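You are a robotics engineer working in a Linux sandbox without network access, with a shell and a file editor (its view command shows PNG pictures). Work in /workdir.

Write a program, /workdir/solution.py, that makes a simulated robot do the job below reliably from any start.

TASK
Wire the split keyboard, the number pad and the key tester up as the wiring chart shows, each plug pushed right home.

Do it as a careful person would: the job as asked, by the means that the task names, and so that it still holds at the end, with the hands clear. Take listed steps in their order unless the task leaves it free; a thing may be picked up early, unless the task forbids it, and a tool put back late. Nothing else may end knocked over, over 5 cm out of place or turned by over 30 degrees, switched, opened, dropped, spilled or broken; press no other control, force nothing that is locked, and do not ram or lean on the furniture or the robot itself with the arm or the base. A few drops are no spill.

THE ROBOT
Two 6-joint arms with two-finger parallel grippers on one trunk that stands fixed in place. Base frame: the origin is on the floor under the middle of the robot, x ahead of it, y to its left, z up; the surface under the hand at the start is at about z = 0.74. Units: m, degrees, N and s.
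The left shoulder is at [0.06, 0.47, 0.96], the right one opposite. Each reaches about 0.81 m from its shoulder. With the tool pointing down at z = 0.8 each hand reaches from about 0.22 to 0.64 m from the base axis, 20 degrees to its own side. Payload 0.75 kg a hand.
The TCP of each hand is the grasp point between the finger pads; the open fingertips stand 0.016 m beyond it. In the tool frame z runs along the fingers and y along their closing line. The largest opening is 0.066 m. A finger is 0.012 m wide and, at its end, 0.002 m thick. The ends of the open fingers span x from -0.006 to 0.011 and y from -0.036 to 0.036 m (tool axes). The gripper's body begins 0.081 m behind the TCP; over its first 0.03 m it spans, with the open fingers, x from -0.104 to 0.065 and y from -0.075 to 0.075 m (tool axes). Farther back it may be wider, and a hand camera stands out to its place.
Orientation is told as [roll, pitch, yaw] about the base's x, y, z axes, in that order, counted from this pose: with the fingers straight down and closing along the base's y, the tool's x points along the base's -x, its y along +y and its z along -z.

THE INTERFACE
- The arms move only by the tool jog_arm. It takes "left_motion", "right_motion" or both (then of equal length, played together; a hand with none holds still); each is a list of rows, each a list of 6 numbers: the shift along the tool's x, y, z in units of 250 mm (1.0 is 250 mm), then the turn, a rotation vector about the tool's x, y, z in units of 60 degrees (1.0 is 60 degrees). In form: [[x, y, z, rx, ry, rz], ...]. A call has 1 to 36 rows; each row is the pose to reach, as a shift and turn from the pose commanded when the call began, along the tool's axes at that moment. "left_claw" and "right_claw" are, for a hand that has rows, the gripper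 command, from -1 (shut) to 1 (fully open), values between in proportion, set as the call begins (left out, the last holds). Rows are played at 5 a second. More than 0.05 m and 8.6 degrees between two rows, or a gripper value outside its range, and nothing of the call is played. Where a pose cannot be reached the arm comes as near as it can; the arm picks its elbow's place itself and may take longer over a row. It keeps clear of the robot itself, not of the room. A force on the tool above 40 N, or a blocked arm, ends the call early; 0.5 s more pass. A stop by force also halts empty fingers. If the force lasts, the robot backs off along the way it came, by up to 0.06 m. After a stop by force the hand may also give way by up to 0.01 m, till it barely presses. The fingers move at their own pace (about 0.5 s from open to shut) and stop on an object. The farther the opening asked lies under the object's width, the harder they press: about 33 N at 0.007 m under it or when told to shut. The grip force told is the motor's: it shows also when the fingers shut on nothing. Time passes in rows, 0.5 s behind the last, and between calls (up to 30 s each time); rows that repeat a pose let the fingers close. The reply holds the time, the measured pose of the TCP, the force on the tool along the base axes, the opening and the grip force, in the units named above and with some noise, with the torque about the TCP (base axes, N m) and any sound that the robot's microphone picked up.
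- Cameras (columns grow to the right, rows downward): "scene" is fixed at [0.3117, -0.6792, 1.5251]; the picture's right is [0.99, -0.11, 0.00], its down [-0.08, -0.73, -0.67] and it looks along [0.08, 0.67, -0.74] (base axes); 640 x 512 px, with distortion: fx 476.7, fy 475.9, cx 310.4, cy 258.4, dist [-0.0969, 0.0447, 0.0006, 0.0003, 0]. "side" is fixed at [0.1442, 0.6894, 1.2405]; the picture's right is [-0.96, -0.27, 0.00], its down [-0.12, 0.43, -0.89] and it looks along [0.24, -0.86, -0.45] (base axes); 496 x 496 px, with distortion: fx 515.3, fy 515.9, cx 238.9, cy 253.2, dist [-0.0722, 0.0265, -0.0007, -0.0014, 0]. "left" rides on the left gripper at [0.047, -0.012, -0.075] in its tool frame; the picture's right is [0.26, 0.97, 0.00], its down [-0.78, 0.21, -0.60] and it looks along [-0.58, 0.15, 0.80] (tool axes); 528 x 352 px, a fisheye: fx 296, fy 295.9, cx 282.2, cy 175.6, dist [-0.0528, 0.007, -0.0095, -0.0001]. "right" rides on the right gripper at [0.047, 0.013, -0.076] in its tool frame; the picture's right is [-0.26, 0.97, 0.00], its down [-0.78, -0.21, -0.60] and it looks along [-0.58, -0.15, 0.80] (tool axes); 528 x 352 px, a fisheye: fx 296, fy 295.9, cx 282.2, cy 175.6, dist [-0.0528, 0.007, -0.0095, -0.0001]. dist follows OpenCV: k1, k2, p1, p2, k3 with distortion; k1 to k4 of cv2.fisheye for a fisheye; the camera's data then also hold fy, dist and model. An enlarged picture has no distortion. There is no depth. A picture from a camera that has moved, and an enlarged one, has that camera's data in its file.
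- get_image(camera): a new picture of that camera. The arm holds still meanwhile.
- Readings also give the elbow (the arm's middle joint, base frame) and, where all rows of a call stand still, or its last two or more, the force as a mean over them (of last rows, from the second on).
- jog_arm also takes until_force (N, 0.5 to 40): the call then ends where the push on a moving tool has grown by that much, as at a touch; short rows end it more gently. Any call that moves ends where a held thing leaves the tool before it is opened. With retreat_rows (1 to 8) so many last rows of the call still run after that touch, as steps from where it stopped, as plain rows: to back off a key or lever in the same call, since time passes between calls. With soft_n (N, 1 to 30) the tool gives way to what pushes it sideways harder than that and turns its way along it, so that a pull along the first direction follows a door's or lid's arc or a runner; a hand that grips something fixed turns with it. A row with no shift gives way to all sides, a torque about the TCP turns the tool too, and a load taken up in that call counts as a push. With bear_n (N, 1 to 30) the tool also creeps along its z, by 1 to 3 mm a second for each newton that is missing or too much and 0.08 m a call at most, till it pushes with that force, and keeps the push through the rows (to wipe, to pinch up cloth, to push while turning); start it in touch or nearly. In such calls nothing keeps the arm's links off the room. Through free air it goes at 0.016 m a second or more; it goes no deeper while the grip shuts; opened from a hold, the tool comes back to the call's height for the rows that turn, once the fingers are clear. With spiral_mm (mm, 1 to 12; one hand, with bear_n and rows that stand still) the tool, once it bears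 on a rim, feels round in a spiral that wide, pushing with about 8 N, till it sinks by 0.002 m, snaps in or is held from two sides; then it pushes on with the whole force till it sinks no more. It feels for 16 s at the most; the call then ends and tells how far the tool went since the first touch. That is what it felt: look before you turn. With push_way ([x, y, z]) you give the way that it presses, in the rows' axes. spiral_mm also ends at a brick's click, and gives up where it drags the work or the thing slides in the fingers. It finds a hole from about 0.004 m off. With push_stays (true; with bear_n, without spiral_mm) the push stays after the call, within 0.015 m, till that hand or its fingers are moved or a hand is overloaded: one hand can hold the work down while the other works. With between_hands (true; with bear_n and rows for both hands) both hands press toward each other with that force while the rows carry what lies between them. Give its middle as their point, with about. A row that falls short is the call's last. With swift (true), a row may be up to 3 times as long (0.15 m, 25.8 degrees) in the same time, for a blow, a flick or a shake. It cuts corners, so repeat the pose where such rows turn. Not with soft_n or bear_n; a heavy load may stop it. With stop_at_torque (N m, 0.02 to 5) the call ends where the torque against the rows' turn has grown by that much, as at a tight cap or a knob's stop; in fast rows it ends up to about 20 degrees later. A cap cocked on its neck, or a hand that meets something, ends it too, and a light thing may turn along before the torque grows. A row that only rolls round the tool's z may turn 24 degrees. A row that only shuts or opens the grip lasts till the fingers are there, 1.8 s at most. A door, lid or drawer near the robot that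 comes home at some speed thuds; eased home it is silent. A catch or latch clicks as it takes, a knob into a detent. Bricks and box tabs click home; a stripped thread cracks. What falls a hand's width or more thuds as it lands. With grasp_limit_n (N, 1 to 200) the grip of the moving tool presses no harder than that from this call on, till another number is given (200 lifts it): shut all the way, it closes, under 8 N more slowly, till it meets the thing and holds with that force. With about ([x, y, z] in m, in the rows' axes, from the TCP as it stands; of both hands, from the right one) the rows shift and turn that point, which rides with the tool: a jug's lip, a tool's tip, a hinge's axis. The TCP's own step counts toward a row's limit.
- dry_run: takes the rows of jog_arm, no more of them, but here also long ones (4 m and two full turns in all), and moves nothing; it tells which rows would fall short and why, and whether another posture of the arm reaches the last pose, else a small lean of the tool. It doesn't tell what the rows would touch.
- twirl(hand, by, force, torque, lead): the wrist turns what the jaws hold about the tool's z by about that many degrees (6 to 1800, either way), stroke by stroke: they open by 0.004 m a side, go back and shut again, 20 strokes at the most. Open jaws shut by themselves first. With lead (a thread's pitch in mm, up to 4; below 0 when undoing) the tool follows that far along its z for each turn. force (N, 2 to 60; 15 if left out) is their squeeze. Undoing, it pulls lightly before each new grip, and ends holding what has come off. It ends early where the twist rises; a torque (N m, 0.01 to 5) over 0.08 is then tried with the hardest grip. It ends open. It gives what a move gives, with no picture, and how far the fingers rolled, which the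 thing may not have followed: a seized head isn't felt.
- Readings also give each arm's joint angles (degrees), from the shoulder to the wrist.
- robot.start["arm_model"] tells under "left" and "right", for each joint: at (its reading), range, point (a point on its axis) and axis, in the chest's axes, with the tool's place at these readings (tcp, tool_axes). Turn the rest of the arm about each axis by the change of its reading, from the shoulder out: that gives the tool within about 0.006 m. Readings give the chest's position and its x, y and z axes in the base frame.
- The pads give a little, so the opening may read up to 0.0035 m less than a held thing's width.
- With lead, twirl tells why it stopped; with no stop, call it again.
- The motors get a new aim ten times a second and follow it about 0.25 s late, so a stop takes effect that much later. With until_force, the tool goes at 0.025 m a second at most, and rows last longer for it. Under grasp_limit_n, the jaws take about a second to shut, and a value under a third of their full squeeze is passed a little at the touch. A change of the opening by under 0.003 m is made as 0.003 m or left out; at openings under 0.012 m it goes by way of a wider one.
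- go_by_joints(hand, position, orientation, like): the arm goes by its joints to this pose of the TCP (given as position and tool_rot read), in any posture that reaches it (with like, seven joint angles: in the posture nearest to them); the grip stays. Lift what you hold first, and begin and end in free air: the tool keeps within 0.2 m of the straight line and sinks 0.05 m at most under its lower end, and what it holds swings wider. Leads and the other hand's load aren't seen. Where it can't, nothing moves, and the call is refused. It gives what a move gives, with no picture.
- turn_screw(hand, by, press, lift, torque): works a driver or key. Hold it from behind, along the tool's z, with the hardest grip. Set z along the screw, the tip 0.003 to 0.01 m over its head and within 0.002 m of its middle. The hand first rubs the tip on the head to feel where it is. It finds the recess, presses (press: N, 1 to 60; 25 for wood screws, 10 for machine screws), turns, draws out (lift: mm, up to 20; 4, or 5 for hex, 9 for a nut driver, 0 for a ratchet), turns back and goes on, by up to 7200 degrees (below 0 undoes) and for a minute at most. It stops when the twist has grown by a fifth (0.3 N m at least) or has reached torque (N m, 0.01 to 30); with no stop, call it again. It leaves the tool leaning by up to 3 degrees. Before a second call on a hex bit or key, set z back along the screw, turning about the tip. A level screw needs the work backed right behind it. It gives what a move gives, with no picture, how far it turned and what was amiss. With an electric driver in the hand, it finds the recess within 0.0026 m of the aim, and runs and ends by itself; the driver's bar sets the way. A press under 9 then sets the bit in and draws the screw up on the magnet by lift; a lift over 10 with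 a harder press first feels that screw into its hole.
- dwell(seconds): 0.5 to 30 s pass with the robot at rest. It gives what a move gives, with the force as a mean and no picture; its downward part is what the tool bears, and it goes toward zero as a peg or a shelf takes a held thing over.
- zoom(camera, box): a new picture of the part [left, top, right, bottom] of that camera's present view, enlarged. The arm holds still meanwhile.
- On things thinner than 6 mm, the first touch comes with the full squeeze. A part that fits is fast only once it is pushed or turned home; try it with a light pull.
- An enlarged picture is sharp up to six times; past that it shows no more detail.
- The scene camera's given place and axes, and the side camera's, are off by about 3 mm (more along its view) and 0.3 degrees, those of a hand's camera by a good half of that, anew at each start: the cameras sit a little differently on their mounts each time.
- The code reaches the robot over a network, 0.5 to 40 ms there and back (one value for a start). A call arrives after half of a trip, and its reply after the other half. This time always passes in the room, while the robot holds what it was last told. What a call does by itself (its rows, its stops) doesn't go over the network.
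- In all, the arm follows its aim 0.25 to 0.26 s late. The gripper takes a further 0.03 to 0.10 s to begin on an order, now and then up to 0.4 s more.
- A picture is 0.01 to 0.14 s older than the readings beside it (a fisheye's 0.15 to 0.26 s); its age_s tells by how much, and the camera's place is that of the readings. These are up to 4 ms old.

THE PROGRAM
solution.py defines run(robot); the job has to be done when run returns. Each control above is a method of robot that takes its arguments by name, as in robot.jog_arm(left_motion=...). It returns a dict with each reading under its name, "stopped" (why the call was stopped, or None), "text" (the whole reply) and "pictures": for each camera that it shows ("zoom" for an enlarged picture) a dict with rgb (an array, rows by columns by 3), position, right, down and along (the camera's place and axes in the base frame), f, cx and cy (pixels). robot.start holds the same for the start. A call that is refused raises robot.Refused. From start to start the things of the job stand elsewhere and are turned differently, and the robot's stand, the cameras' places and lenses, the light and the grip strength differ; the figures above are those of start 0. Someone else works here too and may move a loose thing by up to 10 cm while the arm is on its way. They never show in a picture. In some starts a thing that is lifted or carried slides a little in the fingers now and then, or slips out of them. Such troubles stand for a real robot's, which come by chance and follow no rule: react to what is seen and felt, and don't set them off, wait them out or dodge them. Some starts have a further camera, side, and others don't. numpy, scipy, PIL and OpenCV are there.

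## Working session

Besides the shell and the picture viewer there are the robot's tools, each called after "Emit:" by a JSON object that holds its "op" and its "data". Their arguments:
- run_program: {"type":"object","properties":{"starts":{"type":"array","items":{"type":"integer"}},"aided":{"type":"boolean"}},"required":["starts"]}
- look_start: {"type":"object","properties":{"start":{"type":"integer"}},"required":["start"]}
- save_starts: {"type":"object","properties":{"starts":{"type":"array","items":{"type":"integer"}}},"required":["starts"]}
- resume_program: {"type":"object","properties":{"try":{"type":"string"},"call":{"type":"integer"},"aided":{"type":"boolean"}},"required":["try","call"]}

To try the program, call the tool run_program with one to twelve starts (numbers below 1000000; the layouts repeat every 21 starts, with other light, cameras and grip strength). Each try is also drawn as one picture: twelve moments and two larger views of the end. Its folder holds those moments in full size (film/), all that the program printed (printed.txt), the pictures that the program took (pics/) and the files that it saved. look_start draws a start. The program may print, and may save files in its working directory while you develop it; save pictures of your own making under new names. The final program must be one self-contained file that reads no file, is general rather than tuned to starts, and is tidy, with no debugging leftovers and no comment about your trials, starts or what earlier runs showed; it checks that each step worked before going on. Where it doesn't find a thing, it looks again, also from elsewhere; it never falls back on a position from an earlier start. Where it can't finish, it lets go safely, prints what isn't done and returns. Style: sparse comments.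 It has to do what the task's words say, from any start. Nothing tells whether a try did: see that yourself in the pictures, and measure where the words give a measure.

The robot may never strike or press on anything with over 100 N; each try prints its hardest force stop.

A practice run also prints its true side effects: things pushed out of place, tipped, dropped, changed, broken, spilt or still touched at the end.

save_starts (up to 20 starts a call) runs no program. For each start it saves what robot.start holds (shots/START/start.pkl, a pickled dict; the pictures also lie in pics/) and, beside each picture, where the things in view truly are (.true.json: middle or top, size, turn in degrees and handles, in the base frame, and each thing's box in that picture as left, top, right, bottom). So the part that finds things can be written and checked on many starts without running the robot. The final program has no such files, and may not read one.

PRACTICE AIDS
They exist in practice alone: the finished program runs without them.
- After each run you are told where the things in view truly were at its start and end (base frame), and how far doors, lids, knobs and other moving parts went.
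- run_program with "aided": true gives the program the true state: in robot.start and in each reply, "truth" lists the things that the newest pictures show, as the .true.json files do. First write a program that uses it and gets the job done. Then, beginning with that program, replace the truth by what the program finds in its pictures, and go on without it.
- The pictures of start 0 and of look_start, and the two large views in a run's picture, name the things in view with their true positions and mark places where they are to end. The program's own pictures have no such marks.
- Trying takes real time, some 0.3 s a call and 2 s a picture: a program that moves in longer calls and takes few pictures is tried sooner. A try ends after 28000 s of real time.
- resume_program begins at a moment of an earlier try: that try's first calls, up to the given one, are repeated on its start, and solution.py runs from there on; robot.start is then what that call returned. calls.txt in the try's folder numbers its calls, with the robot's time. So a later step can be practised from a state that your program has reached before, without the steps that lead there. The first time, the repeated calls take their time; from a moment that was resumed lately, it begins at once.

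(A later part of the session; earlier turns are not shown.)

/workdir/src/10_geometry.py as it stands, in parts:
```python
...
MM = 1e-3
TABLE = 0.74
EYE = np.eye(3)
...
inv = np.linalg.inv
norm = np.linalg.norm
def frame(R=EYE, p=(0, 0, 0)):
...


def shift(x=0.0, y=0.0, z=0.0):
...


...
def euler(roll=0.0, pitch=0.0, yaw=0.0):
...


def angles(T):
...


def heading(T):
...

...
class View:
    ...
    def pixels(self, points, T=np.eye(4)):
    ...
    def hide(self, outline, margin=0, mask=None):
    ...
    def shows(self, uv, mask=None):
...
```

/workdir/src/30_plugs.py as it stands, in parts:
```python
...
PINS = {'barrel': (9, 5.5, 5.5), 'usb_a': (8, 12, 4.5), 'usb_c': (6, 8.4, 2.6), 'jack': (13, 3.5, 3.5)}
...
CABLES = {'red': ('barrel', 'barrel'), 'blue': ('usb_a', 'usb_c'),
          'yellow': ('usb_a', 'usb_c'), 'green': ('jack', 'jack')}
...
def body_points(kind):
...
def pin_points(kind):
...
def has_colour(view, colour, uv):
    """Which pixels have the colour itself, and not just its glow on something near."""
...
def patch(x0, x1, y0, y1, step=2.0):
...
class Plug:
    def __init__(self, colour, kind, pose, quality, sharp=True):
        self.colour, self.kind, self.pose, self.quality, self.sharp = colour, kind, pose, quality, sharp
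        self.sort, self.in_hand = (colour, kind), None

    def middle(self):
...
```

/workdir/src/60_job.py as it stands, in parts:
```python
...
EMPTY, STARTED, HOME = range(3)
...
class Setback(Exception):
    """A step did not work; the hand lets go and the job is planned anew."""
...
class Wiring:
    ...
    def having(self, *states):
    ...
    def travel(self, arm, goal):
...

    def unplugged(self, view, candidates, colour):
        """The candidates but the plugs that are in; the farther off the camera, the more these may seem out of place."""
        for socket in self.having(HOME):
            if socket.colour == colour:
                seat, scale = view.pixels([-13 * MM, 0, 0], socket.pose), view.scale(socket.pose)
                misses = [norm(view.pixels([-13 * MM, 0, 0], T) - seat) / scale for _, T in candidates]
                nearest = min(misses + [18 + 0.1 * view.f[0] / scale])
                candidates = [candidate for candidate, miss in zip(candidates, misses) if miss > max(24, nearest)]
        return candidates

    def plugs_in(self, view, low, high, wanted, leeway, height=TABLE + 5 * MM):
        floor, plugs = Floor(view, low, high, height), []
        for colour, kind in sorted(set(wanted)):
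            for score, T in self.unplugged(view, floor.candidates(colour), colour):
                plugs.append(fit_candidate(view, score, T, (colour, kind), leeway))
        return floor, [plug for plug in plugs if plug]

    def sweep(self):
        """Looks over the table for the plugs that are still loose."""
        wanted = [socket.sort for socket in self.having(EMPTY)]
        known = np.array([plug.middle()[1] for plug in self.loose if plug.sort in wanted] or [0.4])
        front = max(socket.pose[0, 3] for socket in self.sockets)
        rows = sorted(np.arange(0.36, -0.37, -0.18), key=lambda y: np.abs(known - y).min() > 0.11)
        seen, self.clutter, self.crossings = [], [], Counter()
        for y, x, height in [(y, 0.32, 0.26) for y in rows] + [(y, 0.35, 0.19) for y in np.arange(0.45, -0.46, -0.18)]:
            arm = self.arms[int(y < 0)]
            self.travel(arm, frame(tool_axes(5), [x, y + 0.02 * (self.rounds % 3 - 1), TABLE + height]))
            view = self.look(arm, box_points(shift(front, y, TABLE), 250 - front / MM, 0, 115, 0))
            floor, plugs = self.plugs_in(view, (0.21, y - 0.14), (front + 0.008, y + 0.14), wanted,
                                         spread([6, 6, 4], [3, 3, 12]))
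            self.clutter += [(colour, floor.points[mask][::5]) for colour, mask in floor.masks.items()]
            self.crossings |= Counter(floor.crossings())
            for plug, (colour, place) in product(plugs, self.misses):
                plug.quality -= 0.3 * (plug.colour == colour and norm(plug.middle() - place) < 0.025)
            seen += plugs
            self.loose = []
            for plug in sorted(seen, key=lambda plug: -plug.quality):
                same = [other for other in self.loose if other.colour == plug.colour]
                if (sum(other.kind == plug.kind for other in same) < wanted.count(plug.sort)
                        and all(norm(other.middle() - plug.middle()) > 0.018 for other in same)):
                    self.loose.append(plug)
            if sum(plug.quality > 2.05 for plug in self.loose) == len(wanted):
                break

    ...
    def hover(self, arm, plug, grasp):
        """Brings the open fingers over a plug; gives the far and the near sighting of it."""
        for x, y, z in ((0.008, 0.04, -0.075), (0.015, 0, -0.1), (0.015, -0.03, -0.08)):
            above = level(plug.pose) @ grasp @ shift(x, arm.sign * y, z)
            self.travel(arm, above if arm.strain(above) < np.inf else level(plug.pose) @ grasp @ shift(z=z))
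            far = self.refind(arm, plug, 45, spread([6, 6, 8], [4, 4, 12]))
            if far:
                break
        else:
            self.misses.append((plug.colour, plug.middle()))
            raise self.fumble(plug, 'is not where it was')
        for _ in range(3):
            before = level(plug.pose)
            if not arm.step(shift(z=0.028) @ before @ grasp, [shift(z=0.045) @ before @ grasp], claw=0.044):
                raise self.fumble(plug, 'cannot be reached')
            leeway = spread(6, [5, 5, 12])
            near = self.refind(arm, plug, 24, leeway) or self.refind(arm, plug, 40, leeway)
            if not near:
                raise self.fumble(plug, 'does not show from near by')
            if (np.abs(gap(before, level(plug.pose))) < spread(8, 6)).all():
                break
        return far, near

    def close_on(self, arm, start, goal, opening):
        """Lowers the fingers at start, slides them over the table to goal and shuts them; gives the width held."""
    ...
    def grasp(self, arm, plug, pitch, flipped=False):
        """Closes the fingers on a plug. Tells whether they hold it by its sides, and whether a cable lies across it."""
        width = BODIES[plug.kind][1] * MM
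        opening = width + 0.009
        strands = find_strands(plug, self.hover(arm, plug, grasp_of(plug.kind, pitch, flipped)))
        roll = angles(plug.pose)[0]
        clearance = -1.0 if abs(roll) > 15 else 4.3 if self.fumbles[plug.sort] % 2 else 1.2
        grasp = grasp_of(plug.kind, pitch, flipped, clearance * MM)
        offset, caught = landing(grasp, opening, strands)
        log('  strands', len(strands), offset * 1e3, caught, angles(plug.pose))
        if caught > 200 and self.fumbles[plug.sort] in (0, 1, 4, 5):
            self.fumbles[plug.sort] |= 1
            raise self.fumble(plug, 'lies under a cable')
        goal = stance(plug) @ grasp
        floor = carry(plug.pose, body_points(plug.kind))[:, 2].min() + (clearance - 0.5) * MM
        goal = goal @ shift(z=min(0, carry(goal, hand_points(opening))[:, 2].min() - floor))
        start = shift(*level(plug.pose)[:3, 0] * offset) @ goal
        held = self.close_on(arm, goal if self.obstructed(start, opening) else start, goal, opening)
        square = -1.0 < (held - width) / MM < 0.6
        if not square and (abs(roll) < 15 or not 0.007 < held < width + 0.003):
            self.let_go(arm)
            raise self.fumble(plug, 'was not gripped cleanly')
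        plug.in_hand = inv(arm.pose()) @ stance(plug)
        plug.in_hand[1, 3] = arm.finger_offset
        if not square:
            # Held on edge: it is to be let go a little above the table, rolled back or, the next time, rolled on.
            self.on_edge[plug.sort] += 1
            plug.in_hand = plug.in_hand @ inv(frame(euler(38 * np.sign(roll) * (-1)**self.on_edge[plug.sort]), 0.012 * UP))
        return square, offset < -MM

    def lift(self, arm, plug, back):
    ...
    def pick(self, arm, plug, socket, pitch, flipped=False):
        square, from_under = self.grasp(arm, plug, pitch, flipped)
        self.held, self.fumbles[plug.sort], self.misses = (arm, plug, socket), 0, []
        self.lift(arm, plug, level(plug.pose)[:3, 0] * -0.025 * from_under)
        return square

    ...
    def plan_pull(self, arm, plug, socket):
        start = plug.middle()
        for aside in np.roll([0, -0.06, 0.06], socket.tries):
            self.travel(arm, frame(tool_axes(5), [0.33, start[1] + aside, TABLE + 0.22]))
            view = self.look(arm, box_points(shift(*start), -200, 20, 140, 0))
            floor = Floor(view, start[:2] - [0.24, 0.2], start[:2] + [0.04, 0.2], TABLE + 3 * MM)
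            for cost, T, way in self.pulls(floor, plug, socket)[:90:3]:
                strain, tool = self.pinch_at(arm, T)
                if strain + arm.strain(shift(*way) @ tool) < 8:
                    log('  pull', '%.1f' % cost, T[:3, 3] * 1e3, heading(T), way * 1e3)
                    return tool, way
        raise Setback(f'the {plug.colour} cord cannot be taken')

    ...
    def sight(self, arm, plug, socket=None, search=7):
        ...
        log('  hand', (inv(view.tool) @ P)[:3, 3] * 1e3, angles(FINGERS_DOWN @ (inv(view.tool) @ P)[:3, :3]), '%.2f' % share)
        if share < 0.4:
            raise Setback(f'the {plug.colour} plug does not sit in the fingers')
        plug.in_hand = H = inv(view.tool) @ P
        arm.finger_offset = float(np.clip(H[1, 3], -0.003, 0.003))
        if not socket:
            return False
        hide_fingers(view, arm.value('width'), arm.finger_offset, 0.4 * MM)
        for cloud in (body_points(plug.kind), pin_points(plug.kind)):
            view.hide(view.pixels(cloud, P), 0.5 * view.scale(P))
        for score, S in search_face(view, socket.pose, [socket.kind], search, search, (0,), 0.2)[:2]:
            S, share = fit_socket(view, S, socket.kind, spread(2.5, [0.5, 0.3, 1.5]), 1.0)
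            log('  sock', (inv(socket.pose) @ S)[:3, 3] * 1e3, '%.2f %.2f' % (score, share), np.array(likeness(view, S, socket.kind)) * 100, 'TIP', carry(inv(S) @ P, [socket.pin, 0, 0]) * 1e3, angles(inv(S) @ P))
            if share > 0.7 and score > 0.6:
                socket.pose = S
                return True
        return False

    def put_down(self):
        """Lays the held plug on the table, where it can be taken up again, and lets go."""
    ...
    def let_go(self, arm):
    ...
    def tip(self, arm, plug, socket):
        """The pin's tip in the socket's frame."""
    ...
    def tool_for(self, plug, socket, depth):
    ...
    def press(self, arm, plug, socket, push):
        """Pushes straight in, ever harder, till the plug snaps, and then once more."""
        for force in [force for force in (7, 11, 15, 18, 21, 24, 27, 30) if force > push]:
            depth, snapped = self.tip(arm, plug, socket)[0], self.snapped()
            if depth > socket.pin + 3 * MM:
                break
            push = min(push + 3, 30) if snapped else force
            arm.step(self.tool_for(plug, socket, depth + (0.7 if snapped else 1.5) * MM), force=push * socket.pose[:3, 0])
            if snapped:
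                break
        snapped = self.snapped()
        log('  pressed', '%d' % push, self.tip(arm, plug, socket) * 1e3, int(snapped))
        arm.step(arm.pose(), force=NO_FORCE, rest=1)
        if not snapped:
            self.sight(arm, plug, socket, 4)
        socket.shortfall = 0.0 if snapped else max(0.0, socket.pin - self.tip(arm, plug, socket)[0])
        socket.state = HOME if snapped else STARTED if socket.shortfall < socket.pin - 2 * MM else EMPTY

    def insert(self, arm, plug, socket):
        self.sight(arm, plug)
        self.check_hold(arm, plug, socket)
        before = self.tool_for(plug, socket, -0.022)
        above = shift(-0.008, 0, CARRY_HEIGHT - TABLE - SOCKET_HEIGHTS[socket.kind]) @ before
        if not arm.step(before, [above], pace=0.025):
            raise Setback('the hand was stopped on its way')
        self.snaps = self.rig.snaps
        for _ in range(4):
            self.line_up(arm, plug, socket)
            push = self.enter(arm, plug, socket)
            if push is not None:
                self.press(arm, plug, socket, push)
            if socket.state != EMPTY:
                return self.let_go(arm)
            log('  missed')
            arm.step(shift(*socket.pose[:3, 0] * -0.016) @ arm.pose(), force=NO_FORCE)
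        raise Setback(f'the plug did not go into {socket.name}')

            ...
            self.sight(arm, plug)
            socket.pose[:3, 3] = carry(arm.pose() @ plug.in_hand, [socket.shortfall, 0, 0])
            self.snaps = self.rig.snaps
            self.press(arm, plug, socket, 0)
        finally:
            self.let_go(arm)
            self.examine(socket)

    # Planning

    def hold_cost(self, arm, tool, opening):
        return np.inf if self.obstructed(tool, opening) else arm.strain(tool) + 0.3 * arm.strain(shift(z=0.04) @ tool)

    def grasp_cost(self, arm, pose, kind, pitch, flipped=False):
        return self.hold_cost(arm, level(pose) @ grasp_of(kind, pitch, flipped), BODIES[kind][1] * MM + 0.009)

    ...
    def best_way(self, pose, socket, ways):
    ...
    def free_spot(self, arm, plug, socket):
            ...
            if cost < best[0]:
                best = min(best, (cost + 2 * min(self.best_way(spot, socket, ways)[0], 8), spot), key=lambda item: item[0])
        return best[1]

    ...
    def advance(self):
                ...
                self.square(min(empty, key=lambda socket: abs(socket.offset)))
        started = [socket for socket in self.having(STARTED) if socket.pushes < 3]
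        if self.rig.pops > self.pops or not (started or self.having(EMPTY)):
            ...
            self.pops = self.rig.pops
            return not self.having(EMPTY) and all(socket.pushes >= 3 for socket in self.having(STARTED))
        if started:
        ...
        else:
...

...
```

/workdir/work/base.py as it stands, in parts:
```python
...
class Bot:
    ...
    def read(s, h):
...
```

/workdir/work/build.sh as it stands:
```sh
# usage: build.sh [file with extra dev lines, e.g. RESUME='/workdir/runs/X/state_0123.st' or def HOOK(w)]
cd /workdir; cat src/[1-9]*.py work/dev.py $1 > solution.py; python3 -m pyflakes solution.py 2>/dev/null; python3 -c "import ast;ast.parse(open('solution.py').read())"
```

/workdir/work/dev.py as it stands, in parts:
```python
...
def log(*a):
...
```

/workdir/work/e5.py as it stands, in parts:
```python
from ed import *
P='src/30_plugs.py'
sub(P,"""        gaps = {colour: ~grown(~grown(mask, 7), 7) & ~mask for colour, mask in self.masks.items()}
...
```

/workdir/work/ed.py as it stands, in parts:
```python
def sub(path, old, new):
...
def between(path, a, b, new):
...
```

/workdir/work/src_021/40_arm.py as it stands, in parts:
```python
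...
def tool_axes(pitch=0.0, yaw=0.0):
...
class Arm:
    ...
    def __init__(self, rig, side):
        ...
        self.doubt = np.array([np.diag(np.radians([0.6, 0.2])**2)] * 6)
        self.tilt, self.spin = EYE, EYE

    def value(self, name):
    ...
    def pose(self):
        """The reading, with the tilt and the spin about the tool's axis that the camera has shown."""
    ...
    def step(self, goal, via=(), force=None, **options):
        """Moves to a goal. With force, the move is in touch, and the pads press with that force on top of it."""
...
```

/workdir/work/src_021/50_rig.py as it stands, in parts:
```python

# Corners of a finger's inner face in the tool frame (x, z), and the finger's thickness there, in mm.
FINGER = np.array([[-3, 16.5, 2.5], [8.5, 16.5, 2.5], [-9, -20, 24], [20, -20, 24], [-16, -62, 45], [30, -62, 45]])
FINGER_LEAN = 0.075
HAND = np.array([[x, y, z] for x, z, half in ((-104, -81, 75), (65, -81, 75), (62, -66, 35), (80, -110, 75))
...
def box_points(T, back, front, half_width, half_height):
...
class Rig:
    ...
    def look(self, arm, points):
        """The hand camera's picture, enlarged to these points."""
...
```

```bash
cd /workdir/work; cp -r ../src src_023; cat > e.py <<'EOF'
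from ed import *
P='src/30_plugs.py'
between(J,"    def unplugged(","    def plugs_in(",'''    def unplugged(self, view, candidates, colour):
        """The candidates but the plugs that are in; the farther off the camera, the more these may seem out of place."""
        for socket in self.having(HOME):
            if socket.colour == colour:
                seat, scale = view.pixels([-13 * MM, 0, 0], socket.pose), view.scale(socket.pose)
                spots = [view.pixels([-13 * MM, 0, 0], T) for _, T in candidates]
                alike = [(score - norm(spot - seat) / scale / 50 - abs(heading(inv(socket.pose) @ T)) / 60, k)
                         for k, ((score, T), spot) in enumerate(zip(candidates, spots))
                         if norm(spot - seat) < 18 * scale + 0.1 * view.f[0]]
                seen = spots[max(alike)[1]] if alike else seat
                candidates = [candidate for candidate, spot in zip(candidates, spots)
                              if min(norm(spot - seat), norm(spot - seen)) > 21 * scale]
        return candidates

''')
sub(J,'''    def sweep(self):
''','''    def overview(self, arm, place, points):
        """A look from high up, where the hand errs otherwise than near the table."""
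        self.travel(arm, frame(tool_axes(5), place))
        view = self.look(arm, points)
        view.pose = shift(*arm.high_error) @ view.pose
        return view

    def sweep(self):
''')
sub(J,'''            self.travel(arm, frame(tool_axes(5), [x, y + 0.02 * (self.rounds % 3 - 1), TABLE + height]))
            view = self.look(arm, box_points(shift(front, y, TABLE), 250 - front / MM, 0, 115, 0))
''','''            view = self.overview(arm, [x, y + 0.02 * (self.rounds % 3 - 1), TABLE + height],
                                 box_points(shift(front, y, TABLE), 250 - front / MM, 0, 115, 0))
''')
sub(J,'''            for plug, (colour, place) in product(plugs, self.misses):
                plug.quality -= 0.3 * (plug.colour == colour and norm(plug.middle() - place) < 0.025)
''','''            for plug in plugs:
                plug.quality -= 0.3 * sum(plug.colour == colour and norm(plug.middle() - place) < 0.025
                                          for colour, place in self.misses)
                plug.finder = arm
''')
sub(J,'''            self.travel(arm, frame(tool_axes(5), [0.33, start[1] + aside, TABLE + 0.22]))
            view = self.look(arm, box_points(shift(*start), -200, 20, 140, 0))
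''','''            view = self.overview(arm, [0.33, start[1] + aside, TABLE + 0.22], box_points(shift(*start), -200, 20, 140, 0))
''')
sub(J,'''gives the far and the near sighting of it."""
''','''gives the far and the near sighting of it."""
        expected = plug.middle()
''')
sub(J,'''                break
        return far, near
''','''                break
        if plug.finder:
            plug.finder.high_error[:2] += 0.7 * np.clip(plug.middle() - expected, -0.02, 0.02)[:2]
            log('  high', plug.finder.side, (plug.middle() - expected) * 1e3, plug.finder.high_error * 1e3)
        return far, near
''')
sub(P,"self.sort, self.in_hand = (colour, kind), None","self.sort, self.in_hand, self.finder = (colour, kind), None, None")
sub('src/40_arm.py',"self.tilt, self.spin = EYE, EYE","self.tilt, self.spin, self.high_error = EYE, EYE, np.zeros(3)")
sub(P,'''

# Corners of a finger's''','''

def snagged(view, P, kind):
    """Whether a cord hangs on the pin of a plug that stands just before its socket."""
    uv = view.pixels(np.insert(patch(0, PINS[kind][0], -7, 7, 0.5), 2, 3, 1)[None] * MM, P)
    return sum((has_colour(view, colour, uv) & view.shows(uv)).sum() for colour in CABLES) > 60


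# Corners of a finger's''')
sub(J,'''        for cloud in (body_points(plug.kind), pin_points(plug.kind)):
            view.hide(view.pixels(cloud, P), 0.5 * view.scale(P))
        for score''','''        view.hide(view.pixels(body_points(plug.kind), P), 0.5 * view.scale(P))
        if socket.tries < 4 and -9 < self.tip(arm, plug, socket)[0] / MM < -2 and snagged(view, P, plug.kind):
            raise Setback(f'a cord hangs on the {plug.colour} plug')
        view.hide(view.pixels(pin_points(plug.kind), P), 0.5 * view.scale(P))
        for score''')
sub(J,"        return square, offset < -MM\n","""        across = (np.abs(strands - [-0.004, 0, 0.008]) < [0.02, 0.003, 0.006]).all(1).sum()
        log('  across', across)
        return square, offset < -MM or across > 20
""")
sub(J,"* -0.025 * from_under","* -0.04 * from_under")
sub(J,'''                best = min(best, (cost + 2 * min(self.best_way(spot, socket, ways)[0], 8), spot), key=lambda item: item[0])
''','''                cost += 2 * np.mean([min(self.best_way(spot @ frame(euler(yaw=swing)), socket, ways)[0], 8)
                                     for swing in (0, -25, 25)])
                best = min(best, (cost, spot), key=lambda item: item[0])
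''')
sub(J,'''            self.snaps = self.rig.snaps
            self.press(arm, plug, socket, 0)
        finally:
            self.let_go(arm)
''','''            self.snaps = self.rig.snaps
            if socket.pushes == 3 and socket.shortfall > 1.5 * MM:
                self.take_out(arm, plug, socket)
            else:
                self.press(arm, plug, socket, 0)
        finally:
            self.let_go(arm)
''')
sub(J,'''    # Planning
''','''    def take_out(self, arm, plug, socket):
        """Draws a plug that will not go home out of its socket, to begin anew."""
        arm.step(self.tool_for(plug, socket, -0.02), force=-4 * socket.pose[:3, 0], pace=0.004)
        socket.state, self.held = EMPTY, (arm, plug, socket)
        self.put_down()

    # Planning
''')
sub(J,"if socket.pushes < 3]","if socket.pushes < 5]")
sub(J,"all(socket.pushes >= 3 for","all(socket.pushes >= 5 for")
sub(J,"""            push = min(push + 3, 30) if snapped else force
            arm.step(self.tool_for(plug, socket, depth + (0.7 if snapped else 1.5) * MM), force=push * socket.pose[:3, 0])
""","""            push = min(push + 3, 30) if snapped else force
            arm.step(self.tool_for(plug, socket, depth + (0.7 if snapped else 1.5) * MM), force=push * socket.pose[:3, 0])
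            log('    push', push, self.tip(arm, plug, socket) * 1e3, angles(inv(socket.pose) @ arm.pose() @ plug.in_hand), np.array(arm.value('contact_force')))
""")
EOF
python3 e.py; cd ..; sh work/build.sh
```

```text
Traceback (most recent call last):
  File "/workdir/work/e.py", line 58, in <module>
    sub(P,'''
    ~~~^^^^^^
  File "/workdir/work/ed.py", line 3, in sub
    assert s.count(old)==1, (s.count(old),old)
           ^^^^^^^^^^^^^^^
AssertionError: (0, "\n\n# Corners of a finger's")
```

Emit:
{"op": "run_program", "data": {"starts": [27,31,32,33,34,35,36,37], "aided": true}}

```text
start 27: the program ran to its end; ended at 765 s after 637 calls; force stops 1, the hardest at 40 N; side effects: none; picture: runs/024_start27/film.png
truly, at the start (base frame, m): red cable middle [0.353, 0.301, 0.743]; red plug middle [0.453, 0.338, 0.745], turned -97.0 degrees; red plug middle [0.441, 0.239, 0.745], turned -97.0 degrees; yellow cable middle [0.355, 0.155, 0.743]; yellow plug middle [0.454, 0.196, 0.744], turned -96.0 degrees; yellow plug middle [0.443, 0.096, 0.744], turned -96.0 degrees; blue cable middle [0.328, -0.004, 0.742]; blue plug middle [0.466, 0.03, 0.744], turned -118.0 degrees; blue plug middle [0.377, -0.136, 0.744], turned -118.0 degrees; green cable middle [0.35, -0.272, 0.743]; green plug middle [0.452, -0.235, 0.745], turned -98.0 degrees; green plug middle [0.438, -0.334, 0.745], turned -98.0 degrees; main keyboard half middle [0.583, -0.099, 0.761], turned -88.0 degrees; number pad middle [0.598, 0.036, 0.761], turned -90.0 degrees; second keyboard half middle [0.578, -0.258, 0.761], turned -87.0 degrees; key tester middle [0.579, 0.167, 0.767], turned -93.0 degrees
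truly, at the end (base frame, m): red cable middle [0.443, 0.254, 0.754]; red plug middle [0.536, 0.299, 0.768], turned -90.0 degrees; red plug middle [0.536, 0.208, 0.768], turned -90.0 degrees; yellow cable middle [0.442, 0.085, 0.751]; yellow plug middle [0.535, 0.125, 0.768], turned -90.0 degrees; yellow plug middle [0.535, 0.036, 0.755], turned -90.0 degrees; blue cable middle [0.436, 0.05, 0.75]; blue plug middle [0.536, 0.167, 0.768], turned -89.0 degrees; blue plug middle [0.534, -0.065, 0.755], turned -90.0 degrees; green cable middle [0.442, -0.178, 0.747]; green plug middle [0.538, -0.14, 0.755], turned -90.0 degrees; green plug middle [0.538, -0.218, 0.755], turned -90.0 degrees; power pack middle [0.599, 0.299, 0.773], turned -90.0 degrees; second keyboard half middle [0.599, -0.258, 0.761], turned -90.0 degrees; key tester middle [0.599, 0.167, 0.767], turned -90.0 degrees

start 31: the program ran to its end; ended at 666 s after 546 calls; force stops 0; side effects: none; picture: runs/024_start31/film.png
truly, at the start (base frame, m): red cable middle [0.271, 0.157, 0.743]; red plug middle [0.367, 0.2, 0.745], turned -93.0 degrees; red plug middle [0.363, 0.099, 0.746], turned -96.0 degrees; yellow cable middle [0.339, 0.062, 0.744]; yellow plug middle [0.429, 0.106, 0.744], turned -87.0 degrees; yellow plug middle [0.433, 0.006, 0.744], turned -87.0 degrees; blue cable middle [0.275, -0.131, 0.742]; blue plug middle [0.387, -0.043, 0.744], turned -93.0 degrees; blue plug middle [0.374, -0.232, 0.744], turned -93.0 degrees; green cable middle [0.321, -0.312, 0.743]; green plug middle [0.419, -0.264, 0.745], turned -91.0 degrees; green plug middle [0.417, -0.364, 0.745], turned -91.0 degrees; main keyboard half middle [0.537, -0.148, 0.761], turned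 -81.0 degrees; second keyboard half middle [0.534, -0.31, 0.761], turned -81.0 degrees; number pad middle [0.548, -0.014, 0.761], turned -90.0 degrees; key tester middle [0.529, 0.123, 0.767], turned -98.0 degrees
truly, at the end (base frame, m): red cable middle [0.392, 0.205, 0.754]; red plug middle [0.486, 0.246, 0.768], turned -90.0 degrees; red plug middle [0.486, 0.164, 0.768], turned -90.0 degrees; yellow cable middle [0.395, 0.046, 0.751]; yellow plug middle [0.486, 0.081, 0.768], turned -90.0 degrees; yellow plug middle [0.485, -0.015, 0.755], turned -90.0 degrees; blue cable middle [0.385, 0.008, 0.751]; blue plug middle [0.486, 0.122, 0.768], turned -90.0 degrees; blue plug middle [0.484, -0.109, 0.755], turned -90.0 degrees; green cable middle [0.392, -0.224, 0.747]; green plug middle [0.488, -0.183, 0.755], turned -90.0 degrees; green plug middle [0.489, -0.265, 0.755], turned -90.0 degrees; second keyboard half middle [0.549, -0.305, 0.761], turned -90.0 degrees; power pack middle [0.549, 0.246, 0.773], turned -90.0 degrees; main keyboard half middle [0.549, -0.143, 0.761], turned -90.0 degrees; key tester middle [0.549, 0.122, 0.767], turned -90.0 degrees

start 32: the program ran to its end; ended at 650 s after 544 calls; force stops 0; side effects: none; picture: runs/024_start32/film.png
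truly, at the start (base frame, m): red cable middle [0.311, 0.266, 0.743]; red plug middle [0.409, 0.309, 0.745], turned -94.0 degrees; red plug middle [0.401, 0.209, 0.745], turned -94.0 degrees; yellow cable middle [0.31, 0.151, 0.744]; yellow plug middle [0.415, 0.169, 0.744], turned -112.0 degrees; yellow plug middle [0.381, 0.07, 0.744], turned -108.0 degrees; blue cable middle [0.265, 0.011, 0.742]; blue plug middle [0.363, 0.12, 0.744], turned -83.0 degrees; blue plug middle [0.377, -0.072, 0.744], turned -85.0 degrees; green cable middle [0.332, -0.282, 0.743]; green plug middle [0.427, -0.229, 0.745], turned -88.0 degrees; green plug middle [0.43, -0.329, 0.745], turned -88.0 degrees; main keyboard half middle [0.548, -0.103, 0.761], turned -90.0 degrees; number pad middle [0.547, 0.056, 0.761], turned -88.0 degrees; second keyboard half middle [0.536, -0.272, 0.761], turned -100.0 degrees; key tester middle [0.539, 0.187, 0.767], turned -87.0 degrees
truly, at the end (base frame, m): red cable middle [0.393, 0.266, 0.755]; red plug middle [0.486, 0.305, 0.768], turned -90.0 degrees; red plug middle [0.486, 0.229, 0.768], turned -90.0 degrees; yellow cable middle [0.392, 0.102, 0.751]; yellow plug middle [0.486, 0.145, 0.768], turned -90.0 degrees; yellow plug middle [0.485, 0.057, 0.755], turned -90.0 degrees; blue cable middle [0.39, 0.061, 0.75]; blue plug middle [0.486, 0.187, 0.768], turned -90.0 degrees; blue plug middle [0.484, -0.069, 0.755], turned -90.0 degrees; green cable middle [0.392, -0.191, 0.747]; green plug middle [0.488, -0.144, 0.755], turned -90.0 degrees; green plug middle [0.488, -0.239, 0.755], turned -90.0 degrees; power pack middle [0.549, 0.305, 0.773], turned -90.0 degrees; second keyboard half middle [0.549, -0.279, 0.761], turned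 -90.0 degrees; key tester middle [0.549, 0.187, 0.767], turned -90.0 degrees; main keyboard half middle [0.549, -0.104, 0.761], turned -90.0 degrees

start 33: the program ran to its end; ended at 794 s after 666 calls; force stops 0; side effects: none; picture: runs/024_start33/film.png
truly, at the start (base frame, m): red cable middle [0.325, 0.189, 0.744]; red plug middle [0.425, 0.225, 0.745], turned -97.0 degrees; red plug middle [0.412, 0.126, 0.745], turned -98.0 degrees; yellow cable middle [0.345, 0.147, 0.743]; yellow plug middle [0.445, 0.186, 0.744], turned -97.0 degrees; yellow plug middle [0.43, 0.087, 0.744], turned -97.0 degrees; blue cable middle [0.255, -0.1, 0.742]; blue plug middle [0.314, 0.029, 0.744], turned -66.0 degrees; blue plug middle [0.389, -0.144, 0.744], turned -66.0 degrees; green cable middle [0.281, -0.338, 0.743]; green plug middle [0.332, -0.242, 0.745], turned -56.0 degrees; green plug middle [0.388, -0.325, 0.745], turned -56.0 degrees; main keyboard half middle [0.531, -0.093, 0.761], turned -86.0 degrees; second keyboard half middle [0.54, -0.26, 0.761], turned -92.0 degrees; number pad middle [0.528, 0.049, 0.761], turned -92.0 degrees; key tester middle [0.535, 0.182, 0.767], turned -92.0 degrees
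truly, at the end (base frame, m): red cable middle [0.392, 0.263, 0.754]; red plug middle [0.486, 0.3, 0.768], turned -90.0 degrees; red plug middle [0.486, 0.224, 0.768], turned -90.0 degrees; yellow cable middle [0.392, 0.097, 0.751]; yellow plug middle [0.486, 0.141, 0.768], turned -90.0 degrees; yellow plug middle [0.484, 0.049, 0.755], turned -90.0 degrees; blue cable middle [0.387, 0.064, 0.751]; blue plug middle [0.486, 0.183, 0.768], turned -90.0 degrees; blue plug middle [0.485, -0.058, 0.755], turned -90.0 degrees; green cable middle [0.392, -0.178, 0.747]; green plug middle [0.488, -0.133, 0.755], turned -90.0 degrees; green plug middle [0.488, -0.221, 0.755], turned -90.0 degrees; power pack middle [0.549, 0.3, 0.773], turned -90.0 degrees; second keyboard half middle [0.549, -0.261, 0.761], turned -90.0 degrees; key tester middle [0.549, 0.183, 0.767], turned -90.0 degrees; main keyboard half middle [0.549, -0.093, 0.761], turned -90.0 degrees

start 34: the program ran to its end; ended at 802 s after 645 calls; force stops 0; side effects: none; picture: runs/024_start34/film.png
truly, at the start (base frame, m): red cable middle [0.313, 0.247, 0.742]; red plug middle [0.41, 0.29, 0.745], turned -94.0 degrees; red plug middle [0.403, 0.19, 0.745], turned -94.0 degrees; yellow cable middle [0.37, 0.182, 0.744]; yellow plug middle [0.474, 0.205, 0.744], turned -105.0 degrees; yellow plug middle [0.446, 0.109, 0.744], turned -105.0 degrees; blue cable middle [0.347, -0.065, 0.743]; blue plug middle [0.413, 0.066, 0.744], turned -66.0 degrees; blue plug middle [0.474, -0.112, 0.744], turned -67.0 degrees; green cable middle [0.323, -0.149, 0.743]; green plug middle [0.432, -0.176, 0.745], turned -128.0 degrees; green plug middle [0.366, -0.241, 0.745], turned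 -126.0 degrees; power pack middle [0.576, 0.338, 0.773], turned -84.0 degrees; key tester middle [0.581, 0.217, 0.767], turned -95.0 degrees; main keyboard half middle [0.582, -0.048, 0.761], turned -86.0 degrees; second keyboard half middle [0.586, -0.206, 0.761], turned -93.0 degrees
truly, at the end (base frame, m): red cable middle [0.442, 0.296, 0.754]; red plug middle [0.535, 0.335, 0.768], turned -90.0 degrees; red plug middle [0.536, 0.258, 0.768], turned -90.0 degrees; yellow cable middle [0.442, 0.131, 0.751]; yellow plug middle [0.536, 0.174, 0.768], turned -90.0 degrees; yellow plug middle [0.535, 0.087, 0.755], turned -90.0 degrees; blue cable middle [0.435, 0.102, 0.751]; blue plug middle [0.536, 0.216, 0.768], turned -90.0 degrees; blue plug middle [0.534, -0.014, 0.755], turned -90.0 degrees; green cable middle [0.442, -0.129, 0.747]; green plug middle [0.538, -0.089, 0.755], turned -90.0 degrees; green plug middle [0.539, -0.167, 0.755], turned -90.0 degrees; power pack middle [0.599, 0.335, 0.773], turned -90.0 degrees; key tester middle [0.599, 0.216, 0.767], turned -90.0 degrees; second keyboard half middle [0.599, -0.207, 0.761], turned -90.0 degrees

start 35: the program ran to its end; ended at 745 s after 616 calls; force stops 1, the hardest at 40 N; side effects: none; picture: runs/024_start35/film.png
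truly, at the start (base frame, m): red cable middle [0.344, 0.296, 0.743]; red plug middle [0.429, 0.361, 0.745], turned -81.0 degrees; red plug middle [0.445, 0.262, 0.745], turned -81.0 degrees; yellow cable middle [0.387, 0.164, 0.743]; yellow plug middle [0.483, 0.21, 0.744], turned -92.0 degrees; yellow plug middle [0.478, 0.11, 0.744], turned -92.0 degrees; blue cable middle [0.36, 0.075, 0.743]; blue plug middle [0.477, 0.158, 0.744], turned -96.0 degrees; blue plug middle [0.454, -0.03, 0.744], turned -96.0 degrees; green cable middle [0.353, -0.184, 0.743]; green plug middle [0.41, -0.091, 0.745], turned -59.0 degrees; green plug middle [0.461, -0.176, 0.745], turned -59.0 degrees; power pack middle [0.591, 0.355, 0.773], turned -83.0 degrees; main keyboard half middle [0.571, -0.045, 0.761], turned -86.0 degrees; key tester middle [0.589, 0.232, 0.767], turned -85.0 degrees; number pad middle [0.573, 0.096, 0.761], turned -89.0 degrees
truly, at the end (base frame, m): red cable middle [0.442, 0.317, 0.754]; red plug middle [0.536, 0.359, 0.768], turned -89.0 degrees; red plug middle [0.536, 0.275, 0.768], turned -90.0 degrees; yellow cable middle [0.443, 0.141, 0.751]; yellow plug middle [0.536, 0.191, 0.768], turned -90.0 degrees; yellow plug middle [0.535, 0.095, 0.755], turned -90.0 degrees; blue cable middle [0.437, 0.112, 0.751]; blue plug middle [0.536, 0.233, 0.768], turned -90.0 degrees; blue plug middle [0.533, -0.012, 0.755], turned -90.0 degrees; green cable middle [0.442, -0.125, 0.747]; green plug middle [0.538, -0.086, 0.755], turned -90.0 degrees; green plug middle [0.538, -0.166, 0.755], turned -90.0 degrees; power pack middle [0.599, 0.359, 0.773], turned -91.0 degrees; key tester middle [0.599, 0.233, 0.767], turned -90.0 degrees; second keyboard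 half middle [0.599, -0.206, 0.761], turned -90.0 degrees

start 36: the program ran to its end; ended at 730 s after 587 calls; force stops 0; side effects: none; picture: runs/024_start36/film.png
truly, at the start (base frame, m): red cable middle [0.365, 0.399, 0.743]; red plug middle [0.465, 0.437, 0.745], turned -97.0 degrees; red plug middle [0.453, 0.338, 0.745], turned -97.0 degrees; yellow cable middle [0.391, 0.268, 0.743]; yellow plug middle [0.497, 0.269, 0.744], turned -118.0 degrees; yellow plug middle [0.45, 0.18, 0.744], turned -118.0 degrees; blue cable middle [0.366, 0.005, 0.743]; blue plug middle [0.461, 0.11, 0.744], turned -84.0 degrees; blue plug middle [0.48, -0.078, 0.744], turned -84.0 degrees; green cable middle [0.348, -0.035, 0.743]; green plug middle [0.456, -0.025, 0.745], turned -112.0 degrees; green plug middle [0.419, -0.118, 0.745], turned -112.0 degrees; main keyboard half middle [0.57, -0.005, 0.761], turned -89.0 degrees; number pad middle [0.578, 0.131, 0.761], turned -104.0 degrees; key tester middle [0.593, 0.267, 0.767], turned -90.0 degrees; power pack middle [0.589, 0.393, 0.773], turned -93.0 degrees
truly, at the end (base frame, m): red cable middle [0.443, 0.351, 0.754]; red plug middle [0.536, 0.392, 0.768], turned -90.0 degrees; red plug middle [0.536, 0.309, 0.768], turned -90.0 degrees; yellow cable middle [0.443, 0.175, 0.751]; yellow plug middle [0.536, 0.225, 0.768], turned -90.0 degrees; yellow plug middle [0.535, 0.121, 0.755], turned -90.0 degrees; blue cable middle [0.437, 0.148, 0.751]; blue plug middle [0.536, 0.267, 0.768], turned -90.0 degrees; blue plug middle [0.535, 0.029, 0.755], turned -90.0 degrees; green cable middle [0.442, -0.09, 0.747]; green plug middle [0.538, -0.046, 0.755], turned -90.0 degrees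; green plug middle [0.538, -0.135, 0.755], turned -90.0 degrees; power pack middle [0.599, 0.392, 0.773], turned -90.0 degrees; key tester middle [0.599, 0.267, 0.767], turned -90.0 degrees; second keyboard half middle [0.599, -0.175, 0.761], turned -90.0 degrees; number pad middle [0.599, 0.121, 0.761], turned -90.0 degrees

start 37: the program ran to its end; ended at 754 s after 608 calls; force stops 0; side effects: none; picture: runs/024_start37/film.png
truly, at the start (base frame, m): red cable middle [0.332, 0.163, 0.743]; red plug middle [0.44, 0.165, 0.745], turned -118.0 degrees; red plug middle [0.383, 0.062, 0.745], turned -126.0 degrees; yellow cable middle [0.311, 0.066, 0.744]; yellow plug middle [0.399, 0.136, 0.744], turned -79.0 degrees; yellow plug middle [0.407, 0.021, 0.744], turned -84.0 degrees; blue cable middle [0.319, -0.109, 0.743]; blue plug middle [0.44, -0.036, 0.744], turned -101.0 degrees; blue plug middle [0.404, -0.221, 0.744], turned -101.0 degrees; green cable middle [0.341, -0.224, 0.743]; green plug middle [0.443, -0.186, 0.745], turned -97.0 degrees; green plug middle [0.431, -0.285, 0.745], turned -97.0 degrees; main keyboard half middle [0.543, -0.147, 0.761], turned -85.0 degrees; number pad middle [0.548, -0.014, 0.761], turned -90.0 degrees; second keyboard half middle [0.537, -0.309, 0.761], turned -95.0 degrees; key tester middle [0.542, 0.125, 0.767], turned -84.0 degrees
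truly, at the end (base frame, m): red cable middle [0.393, 0.209, 0.754]; red plug middle [0.486, 0.253, 0.768], turned -90.0 degrees; red plug middle [0.486, 0.17, 0.768], turned -86.0 degrees; yellow cable middle [0.443, 0.092, 0.761]; yellow plug middle [0.486, 0.088, 0.768], turned -92.0 degrees; yellow plug middle [0.485, -0.014, 0.755], turned -91.0 degrees; blue cable middle [0.387, 0.008, 0.75]; blue plug middle [0.486, 0.13, 0.768], turned -90.0 degrees; blue plug middle [0.484, -0.111, 0.755], turned -90.0 degrees; green cable middle [0.392, -0.227, 0.747]; green plug middle [0.488, -0.185, 0.755], turned -90.0 degrees; green plug middle [0.488, -0.271, 0.755], turned -90.0 degrees; second keyboard half middle [0.549, -0.311, 0.761], turned -90.0 degrees; power pack middle [0.549, 0.253, 0.773], turned -90.0 degrees; main keyboard half middle [0.549, -0.145, 0.761], turned -90.0 degrees; key tester middle [0.549, 0.13, 0.767], turned -90.0 degrees
```

```bash
cd /workdir/work; python3 - <<'EOF'
s=open('e.py').read()
i=s.index("sub(P,'''\n\n# Corners")
t="from ed import *\nP='src/30_plugs.py'\n"+s[i:]
t=t.replace("""sub(P,'''

# Corners of a finger's''','''

def snagged""","""sub(P,'''    return grid[strands]
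''','''    return grid[strands]


def snagged""").replace(""" > 60


# Corners of a finger's''')""",""" > 60
''')""")
open('e2.py','w').write(t)
EOF
python3 e2.py; cd ..; sh work/build.sh; python3 work/sum.py 024; grep -h high runs/024_start27/log.txt runs/024_start35/log.txt
```

```text
== 024_start27
26 key tester USB 2 (460,176|-7) 2.69 left -16 0.0 g14.8 e3 P18 c0.6
42 number pad USB (472,72|-8) 2.62 left -24 0.0 g11.8 !!the yellow plug sits badly in the fingers lay(426,-6|0)
51 key tester USB 1 (476,22|-28) 2.51 left -16 0.0 g14.8 e3 P18 c0.3
67 main half USB (380,-142|-65) 2.51 right -16 0.0 g11.8 e3 P18 c-0.1
84 power pack OUT (478,335|-8) 2.63 left -12 0.2 g9.8 <STOP@94 40N> e3 P30(miss [4.2, -0.3, 0.1]) c6.1
96 again power pack OUT 6.26361437463917 g9.9 e3 P21 c0.3
104 key tester POWER (459,213|-28) 2.54 left -12 0.1 g9.8 e2 P30(miss [8.4, 0.4, 0.1]) c2.2 c2.2
117 again key tester POWER 2.166855822885333 g9.8 e2 P10 c0.2
124 main half LINK (455,-234|-10) 2.64 right -16 0.0 g8.8 e1 P21 c0.2
136 second half LINK (446,-341|-50) 2.27 right -16 0.0 g8.8 e2 P21 c0.2
148 number pad USB (436,-15|-54) 2.52 left -24 0.0 g11.9 e5 P18 c-0.0 c0.3 c0.2 c0.3 c0.6 c-0.0 c-0.1 c0.2 c0.2
== 024_start31
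26 power pack OUT (379,210|-2) 2.64 left -16 0.0 g9.9 e4 P24 c0.3
44 key tester POWER (378,89|-49) 2.71 left -16 0.0 g9.9 e3 P24 c0.0
59 key tester USB 2 (448,113|3) 2.61 left -16 0.0 g15.0 e4 P24 c0.1
74 number pad USB (450,12|4) 2.65 right -20 0.0 g11.8 e3 P18 c-0.2
88 key tester USB 1 (403,-43|-2) 2.59 left -24 0.4 g15.0 e2 P18 c-0.1
101 main half USB (375,-230|-70) 2.51 right -16 0.0 g11.8 e4 P18 c-0.2
116 main half LINK (431,-269|-5) 2.52 right -12 0.1 g9.0 e2 P21 c-0.0
127 second half LINK (426,-365|-37) 2.60 right -16 0.0 g9.0 e2 P21 c-0.0 c0.3 c0.1 c-0.1 c0.2 c-0.2 c-0.2 c0.0 c0.0
== 024_start32
26 power pack OUT (418,298|-5) 2.63 left -12 0.3 g9.7 e3 P21 c0.1
41 key tester POWER (411,209|-17) 2.63 left -12 0.1 g9.7 e2 P21 c0.0
56 key tester USB 2 (422,165|-23) 2.70 left -16 0.0 g14.8 e3 P18 c-0.2
71 number pad USB (401,58|-22) 2.66 left -16 0.0 g11.7 e4 P18 c-0.2
88 key tester USB 1 (377,127|6) 2.53 left -16 0.0 land+6/0 g14.8 e3 P18 c-0.2
102 main half USB (383,-76|-23) 2.57 right -16 0.0 g12.1 e4 P18 c-0.1
116 main half LINK (436,-231|0) 2.63 right -16 0.0 g9.0 e2 P21 c0.2
127 second half LINK (440,-328|-33) 2.58 right -16 0.0 g9.0 e2 P27 c0.3 c0.1 c0.1 c-0.2 c-0.1 c-0.2 c-0.1 c0.2 c0.2
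== 024_start33
26 key tester USB 2 (454,191|-5) 2.61 left -16 0.0 g15.0 e4 P21 c-0.1
42 number pad USB (448,92|5) 2.66 left -16 0.0 g11.9 e4 P14 c-0.0
59 power pack OUT (439,228|-5) 2.65 left -16 0.0 g9.9 e2 P21 c0.3
73 key tester POWER (433,130|-25) 2.52 left -16 0.0 g9.9 e3 P18 c0.2
87 key tester USB 1 (333,40|24) 2.69 left -16 0.0 g14.8 e3 P21 c-0.1
101 main half USB (394,-143|-55) 2.58 right -16 0.0 g11.9 e4 P18 c-0.1
115 main half LINK (333,-237|35) 2.69 right -4 0.7 g9.0 !!the green plug sits badly in the fingers lay(375,-142|0)
120 second half LINK (399,-318|-24) 2.52 right -16 0.0 g9.0 e2 P21 c0.1
134 main half LINK (387,-114|33) 2.65 right -16 0.2 g9.0 !!main half LINK does not show past the plug lay(450,-151|0)
144 main half LINK (448,-149|0) 2.71 right -12 0.0 g9.0 !!main half LINK does not show past the plug lay(450,-111|0)
154 main half LINK (453,-109|7) 2.59 right -16 0.0 g9.0 !!main half LINK does not show past the plug lay(450,-151|0)
164 main half LINK (449,-149|0) 2.66 right -20 0.0 g9.0 e2 P21 c0.0 c0.3 c0.2 c-0.1 c0.0 c-0.1 c-0.1 c0.1 c0.1
== 024_start34
30 key tester USB 2 (483,193|-15) 2.71 left -16 0.0 g15.0 e3 P21 c-0.1
45 number pad USB (455,102|-10) 2.65 left -16 0.0 g11.9 e5 P18 c-0.1
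64 power pack OUT (422,288|-3) 2.73 left -8 0.3 g9.9 e3 P21 c0.9
85 key tester POWER (412,159|-46) 2.47 left -12 0.1 land-24/1 g9.9 e2 P21 c0.3
97 key tester USB 1 (422,69|22) 2.62 left -16 0.0 g14.8 e3 P18 c0.2
118 main half LINK (438,-101|-60) 2.52 right -16 0.0 land+12/15 g9.0 !!the green plug does not sit in the fingers lay(498,-50|0)
124 second half LINK (360,-199|-59) 2.60 right -16 0.0 roll-2/9 g9.0 e3 P21 c0.2
145 main half USB (449,-98|-51) 2.44 right -32 0.0 g11.9 <STOP@157  the arm was blocked; > e5 P24 c-0.0
159 main half LINK (497,-39|13) 2.35 right -20 0.0 g8.8 e1 P21 c0.3 c0.9 c0.3 c-0.0 c-0.1 c-0.1 c-0.1 c0.3 c0.2
== 024_start35
25 key tester USB 2 (500,230|1) 2.66 left -16 0.0 g14.9 e2 P18 c-0.1
44 number pad USB (489,114|9) 2.66 left -16 0.0 g11.9 e5 P18 c-0.1
62 power pack OUT (434,367|11) 2.53 left -8 0.7 g10.0 <STOP@74 40N> e4 P30(miss [7.6, 2.1, 1.0]) c2.9
76 again power pack OUT 2.9208274810539607 g9.7 e4 P10 c0.4
89 key tester POWER (490,241|-13) 2.72 left -16 0.0 g10.0 e2 P21 c0.4
102 key tester USB 1 (502,146|0) 2.48 left -16 0.0 g14.9 e3 P18 c0.1
123 main half USB (471,-48|-20) 2.34 right -36 0.0 g11.9 e4 P18 c-0.0
145 main half LINK (414,-85|30) 2.59 right -16 0.0 g8.9 e1 P21 c0.4
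156 second half LINK (472,-178|-6) 2.63 right -16 0.0 g8.9 e2 P18 c0.4 c0.4 c0.3 c0.0 c-0.1 c-0.1 c-0.1 c0.3 c0.4
== 024_start36
30 key tester USB 2 (511,262|-26) 2.64 left -12 0.1 g15.0 e3 P18 c-0.1
50 number pad USB (455,163|1) 2.71 left -16 0.0 g12.2 e3 P18 c-0.2
66 power pack OUT (478,446|-5) 2.63 left -8 0.6 g9.9 e3 P21 c0.2
87 key tester POWER (461,319|0) 2.66 left -8 0.4 g9.9 e2 P21 c0.1
106 main half LINK (452,-49|-20) 2.60 right -32 0.0 g9.0 e3 P21 c0.3
121 second half LINK (427,-137|-31) 2.64 right -16 0.0 g9.0 e3 P21 c0.3
134 key tester USB 1 (478,107|5) 2.46 left -16 0.0 land-24/34 g15.0 e2 P18 c-0.1
145 main half USB (478,-85|-46) 2.37 left -32 0.6 g11.8 e4 P18 c0.0 c0.2 c0.1 c-0.1 c-0.1 c-0.1 c0.0 c0.4 c0.3
== 024_start37
25 key tester USB 2 (410,137|11) 2.60 left -16 0.0 g15.0 e3 P21 c-0.1
39 number pad USB (426,25|1) 2.62 right -20 0.0 g11.9 e3 P18 c-0.2
53 power pack OUT (450,162|-27) 2.63 left -16 0.0 g9.9 e3 P21 c0.2
67 key tester POWER (395,59|-53) 2.60 left -16 0.0 g9.9 e2 P18 c0.2
79 key tester USB 1 (455,-35|-11) 2.60 left 0 inf DRAG(b) g0.0 !!the blue cord was not gripped cleanly
84 main half USB (412,-229|-12) 2.64 right -16 0.0 g11.9 e3 P18 c-0.2
97 main half LINK (452,-185|-7) 2.63 right -16 0.0 g8.8 e2 P21 c-0.0
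109 second half LINK (441,-284|-10) 2.49 right -16 0.1 g8.8 e2 P24 c-0.0
120 key tester USB 1 (452,-38|-29) 2.56 left 0 inf DRAG(b) g2.6
124 key tester USB 1 (356,-75|-27) 2.65 left -20 0.0 g15.0 e3 P18 c-0.2 c0.2 c0.3 c-0.0 c0.6 c0.6 c-0.2 c-0.2 c-0.0 c-0.0
145 again key tester USB 2 1.1192821152343868 g15.0 <STOP@148  the arm was blocked; > <STOP@148  the arm was blocked (> e3 P30(miss [12.4, 0.3, 2.8]) c0.2 c0.2 c0.5 c-0.1 c0.1 c-0.1 c-0.2 c0.0 c-0.0
  high left [9.2 19.1 3.9] [6.4 13.4 0. ]
  high left [1.6 1.9 3. ] [7.5 14.7 0. ]
  high left [3.5 -0.1 4.9] [10. 14.7 0. ]
  high left [5. 1.1 1.6] [13.5 15.4 0. ]
  high left [-8.2 2.9 3.7] [7.8 17.4 0. ]
  high left [10.1 -4.7 4.4] [14.9 14.2 0. ]
  high right [6.4 2.3 -0.3] [4.5 1.6 0. ]
  high right [2.6 5. -1.5] [6.3 5.1 0. ]
  high left [2. -6. 7.7] [16.3 10. 0. ]
  high left [-0.1 -31. 5.6] [-0.1 -14. 0. ]
  high left [6.2 -14.4 5.6] [4.3 -24.1 0. ]
  high left [11.5 -10.9 3.3] [12.4 -31.7 0. ]
  high left [-25.8 3. 3.6] [-1.6 -29.6 0. ]
  high left [-9. -0.6 6.5] [-8. -30. 0.]
  high left [-2.8 12.3 0.4] [-9.9 -21.4 0. ]
  high right [5.1 -2.9 6.1] [3.6 -2. 0. ]
  high right [3.5 -0.6 1.7] [6. -2.4 0. ]
```

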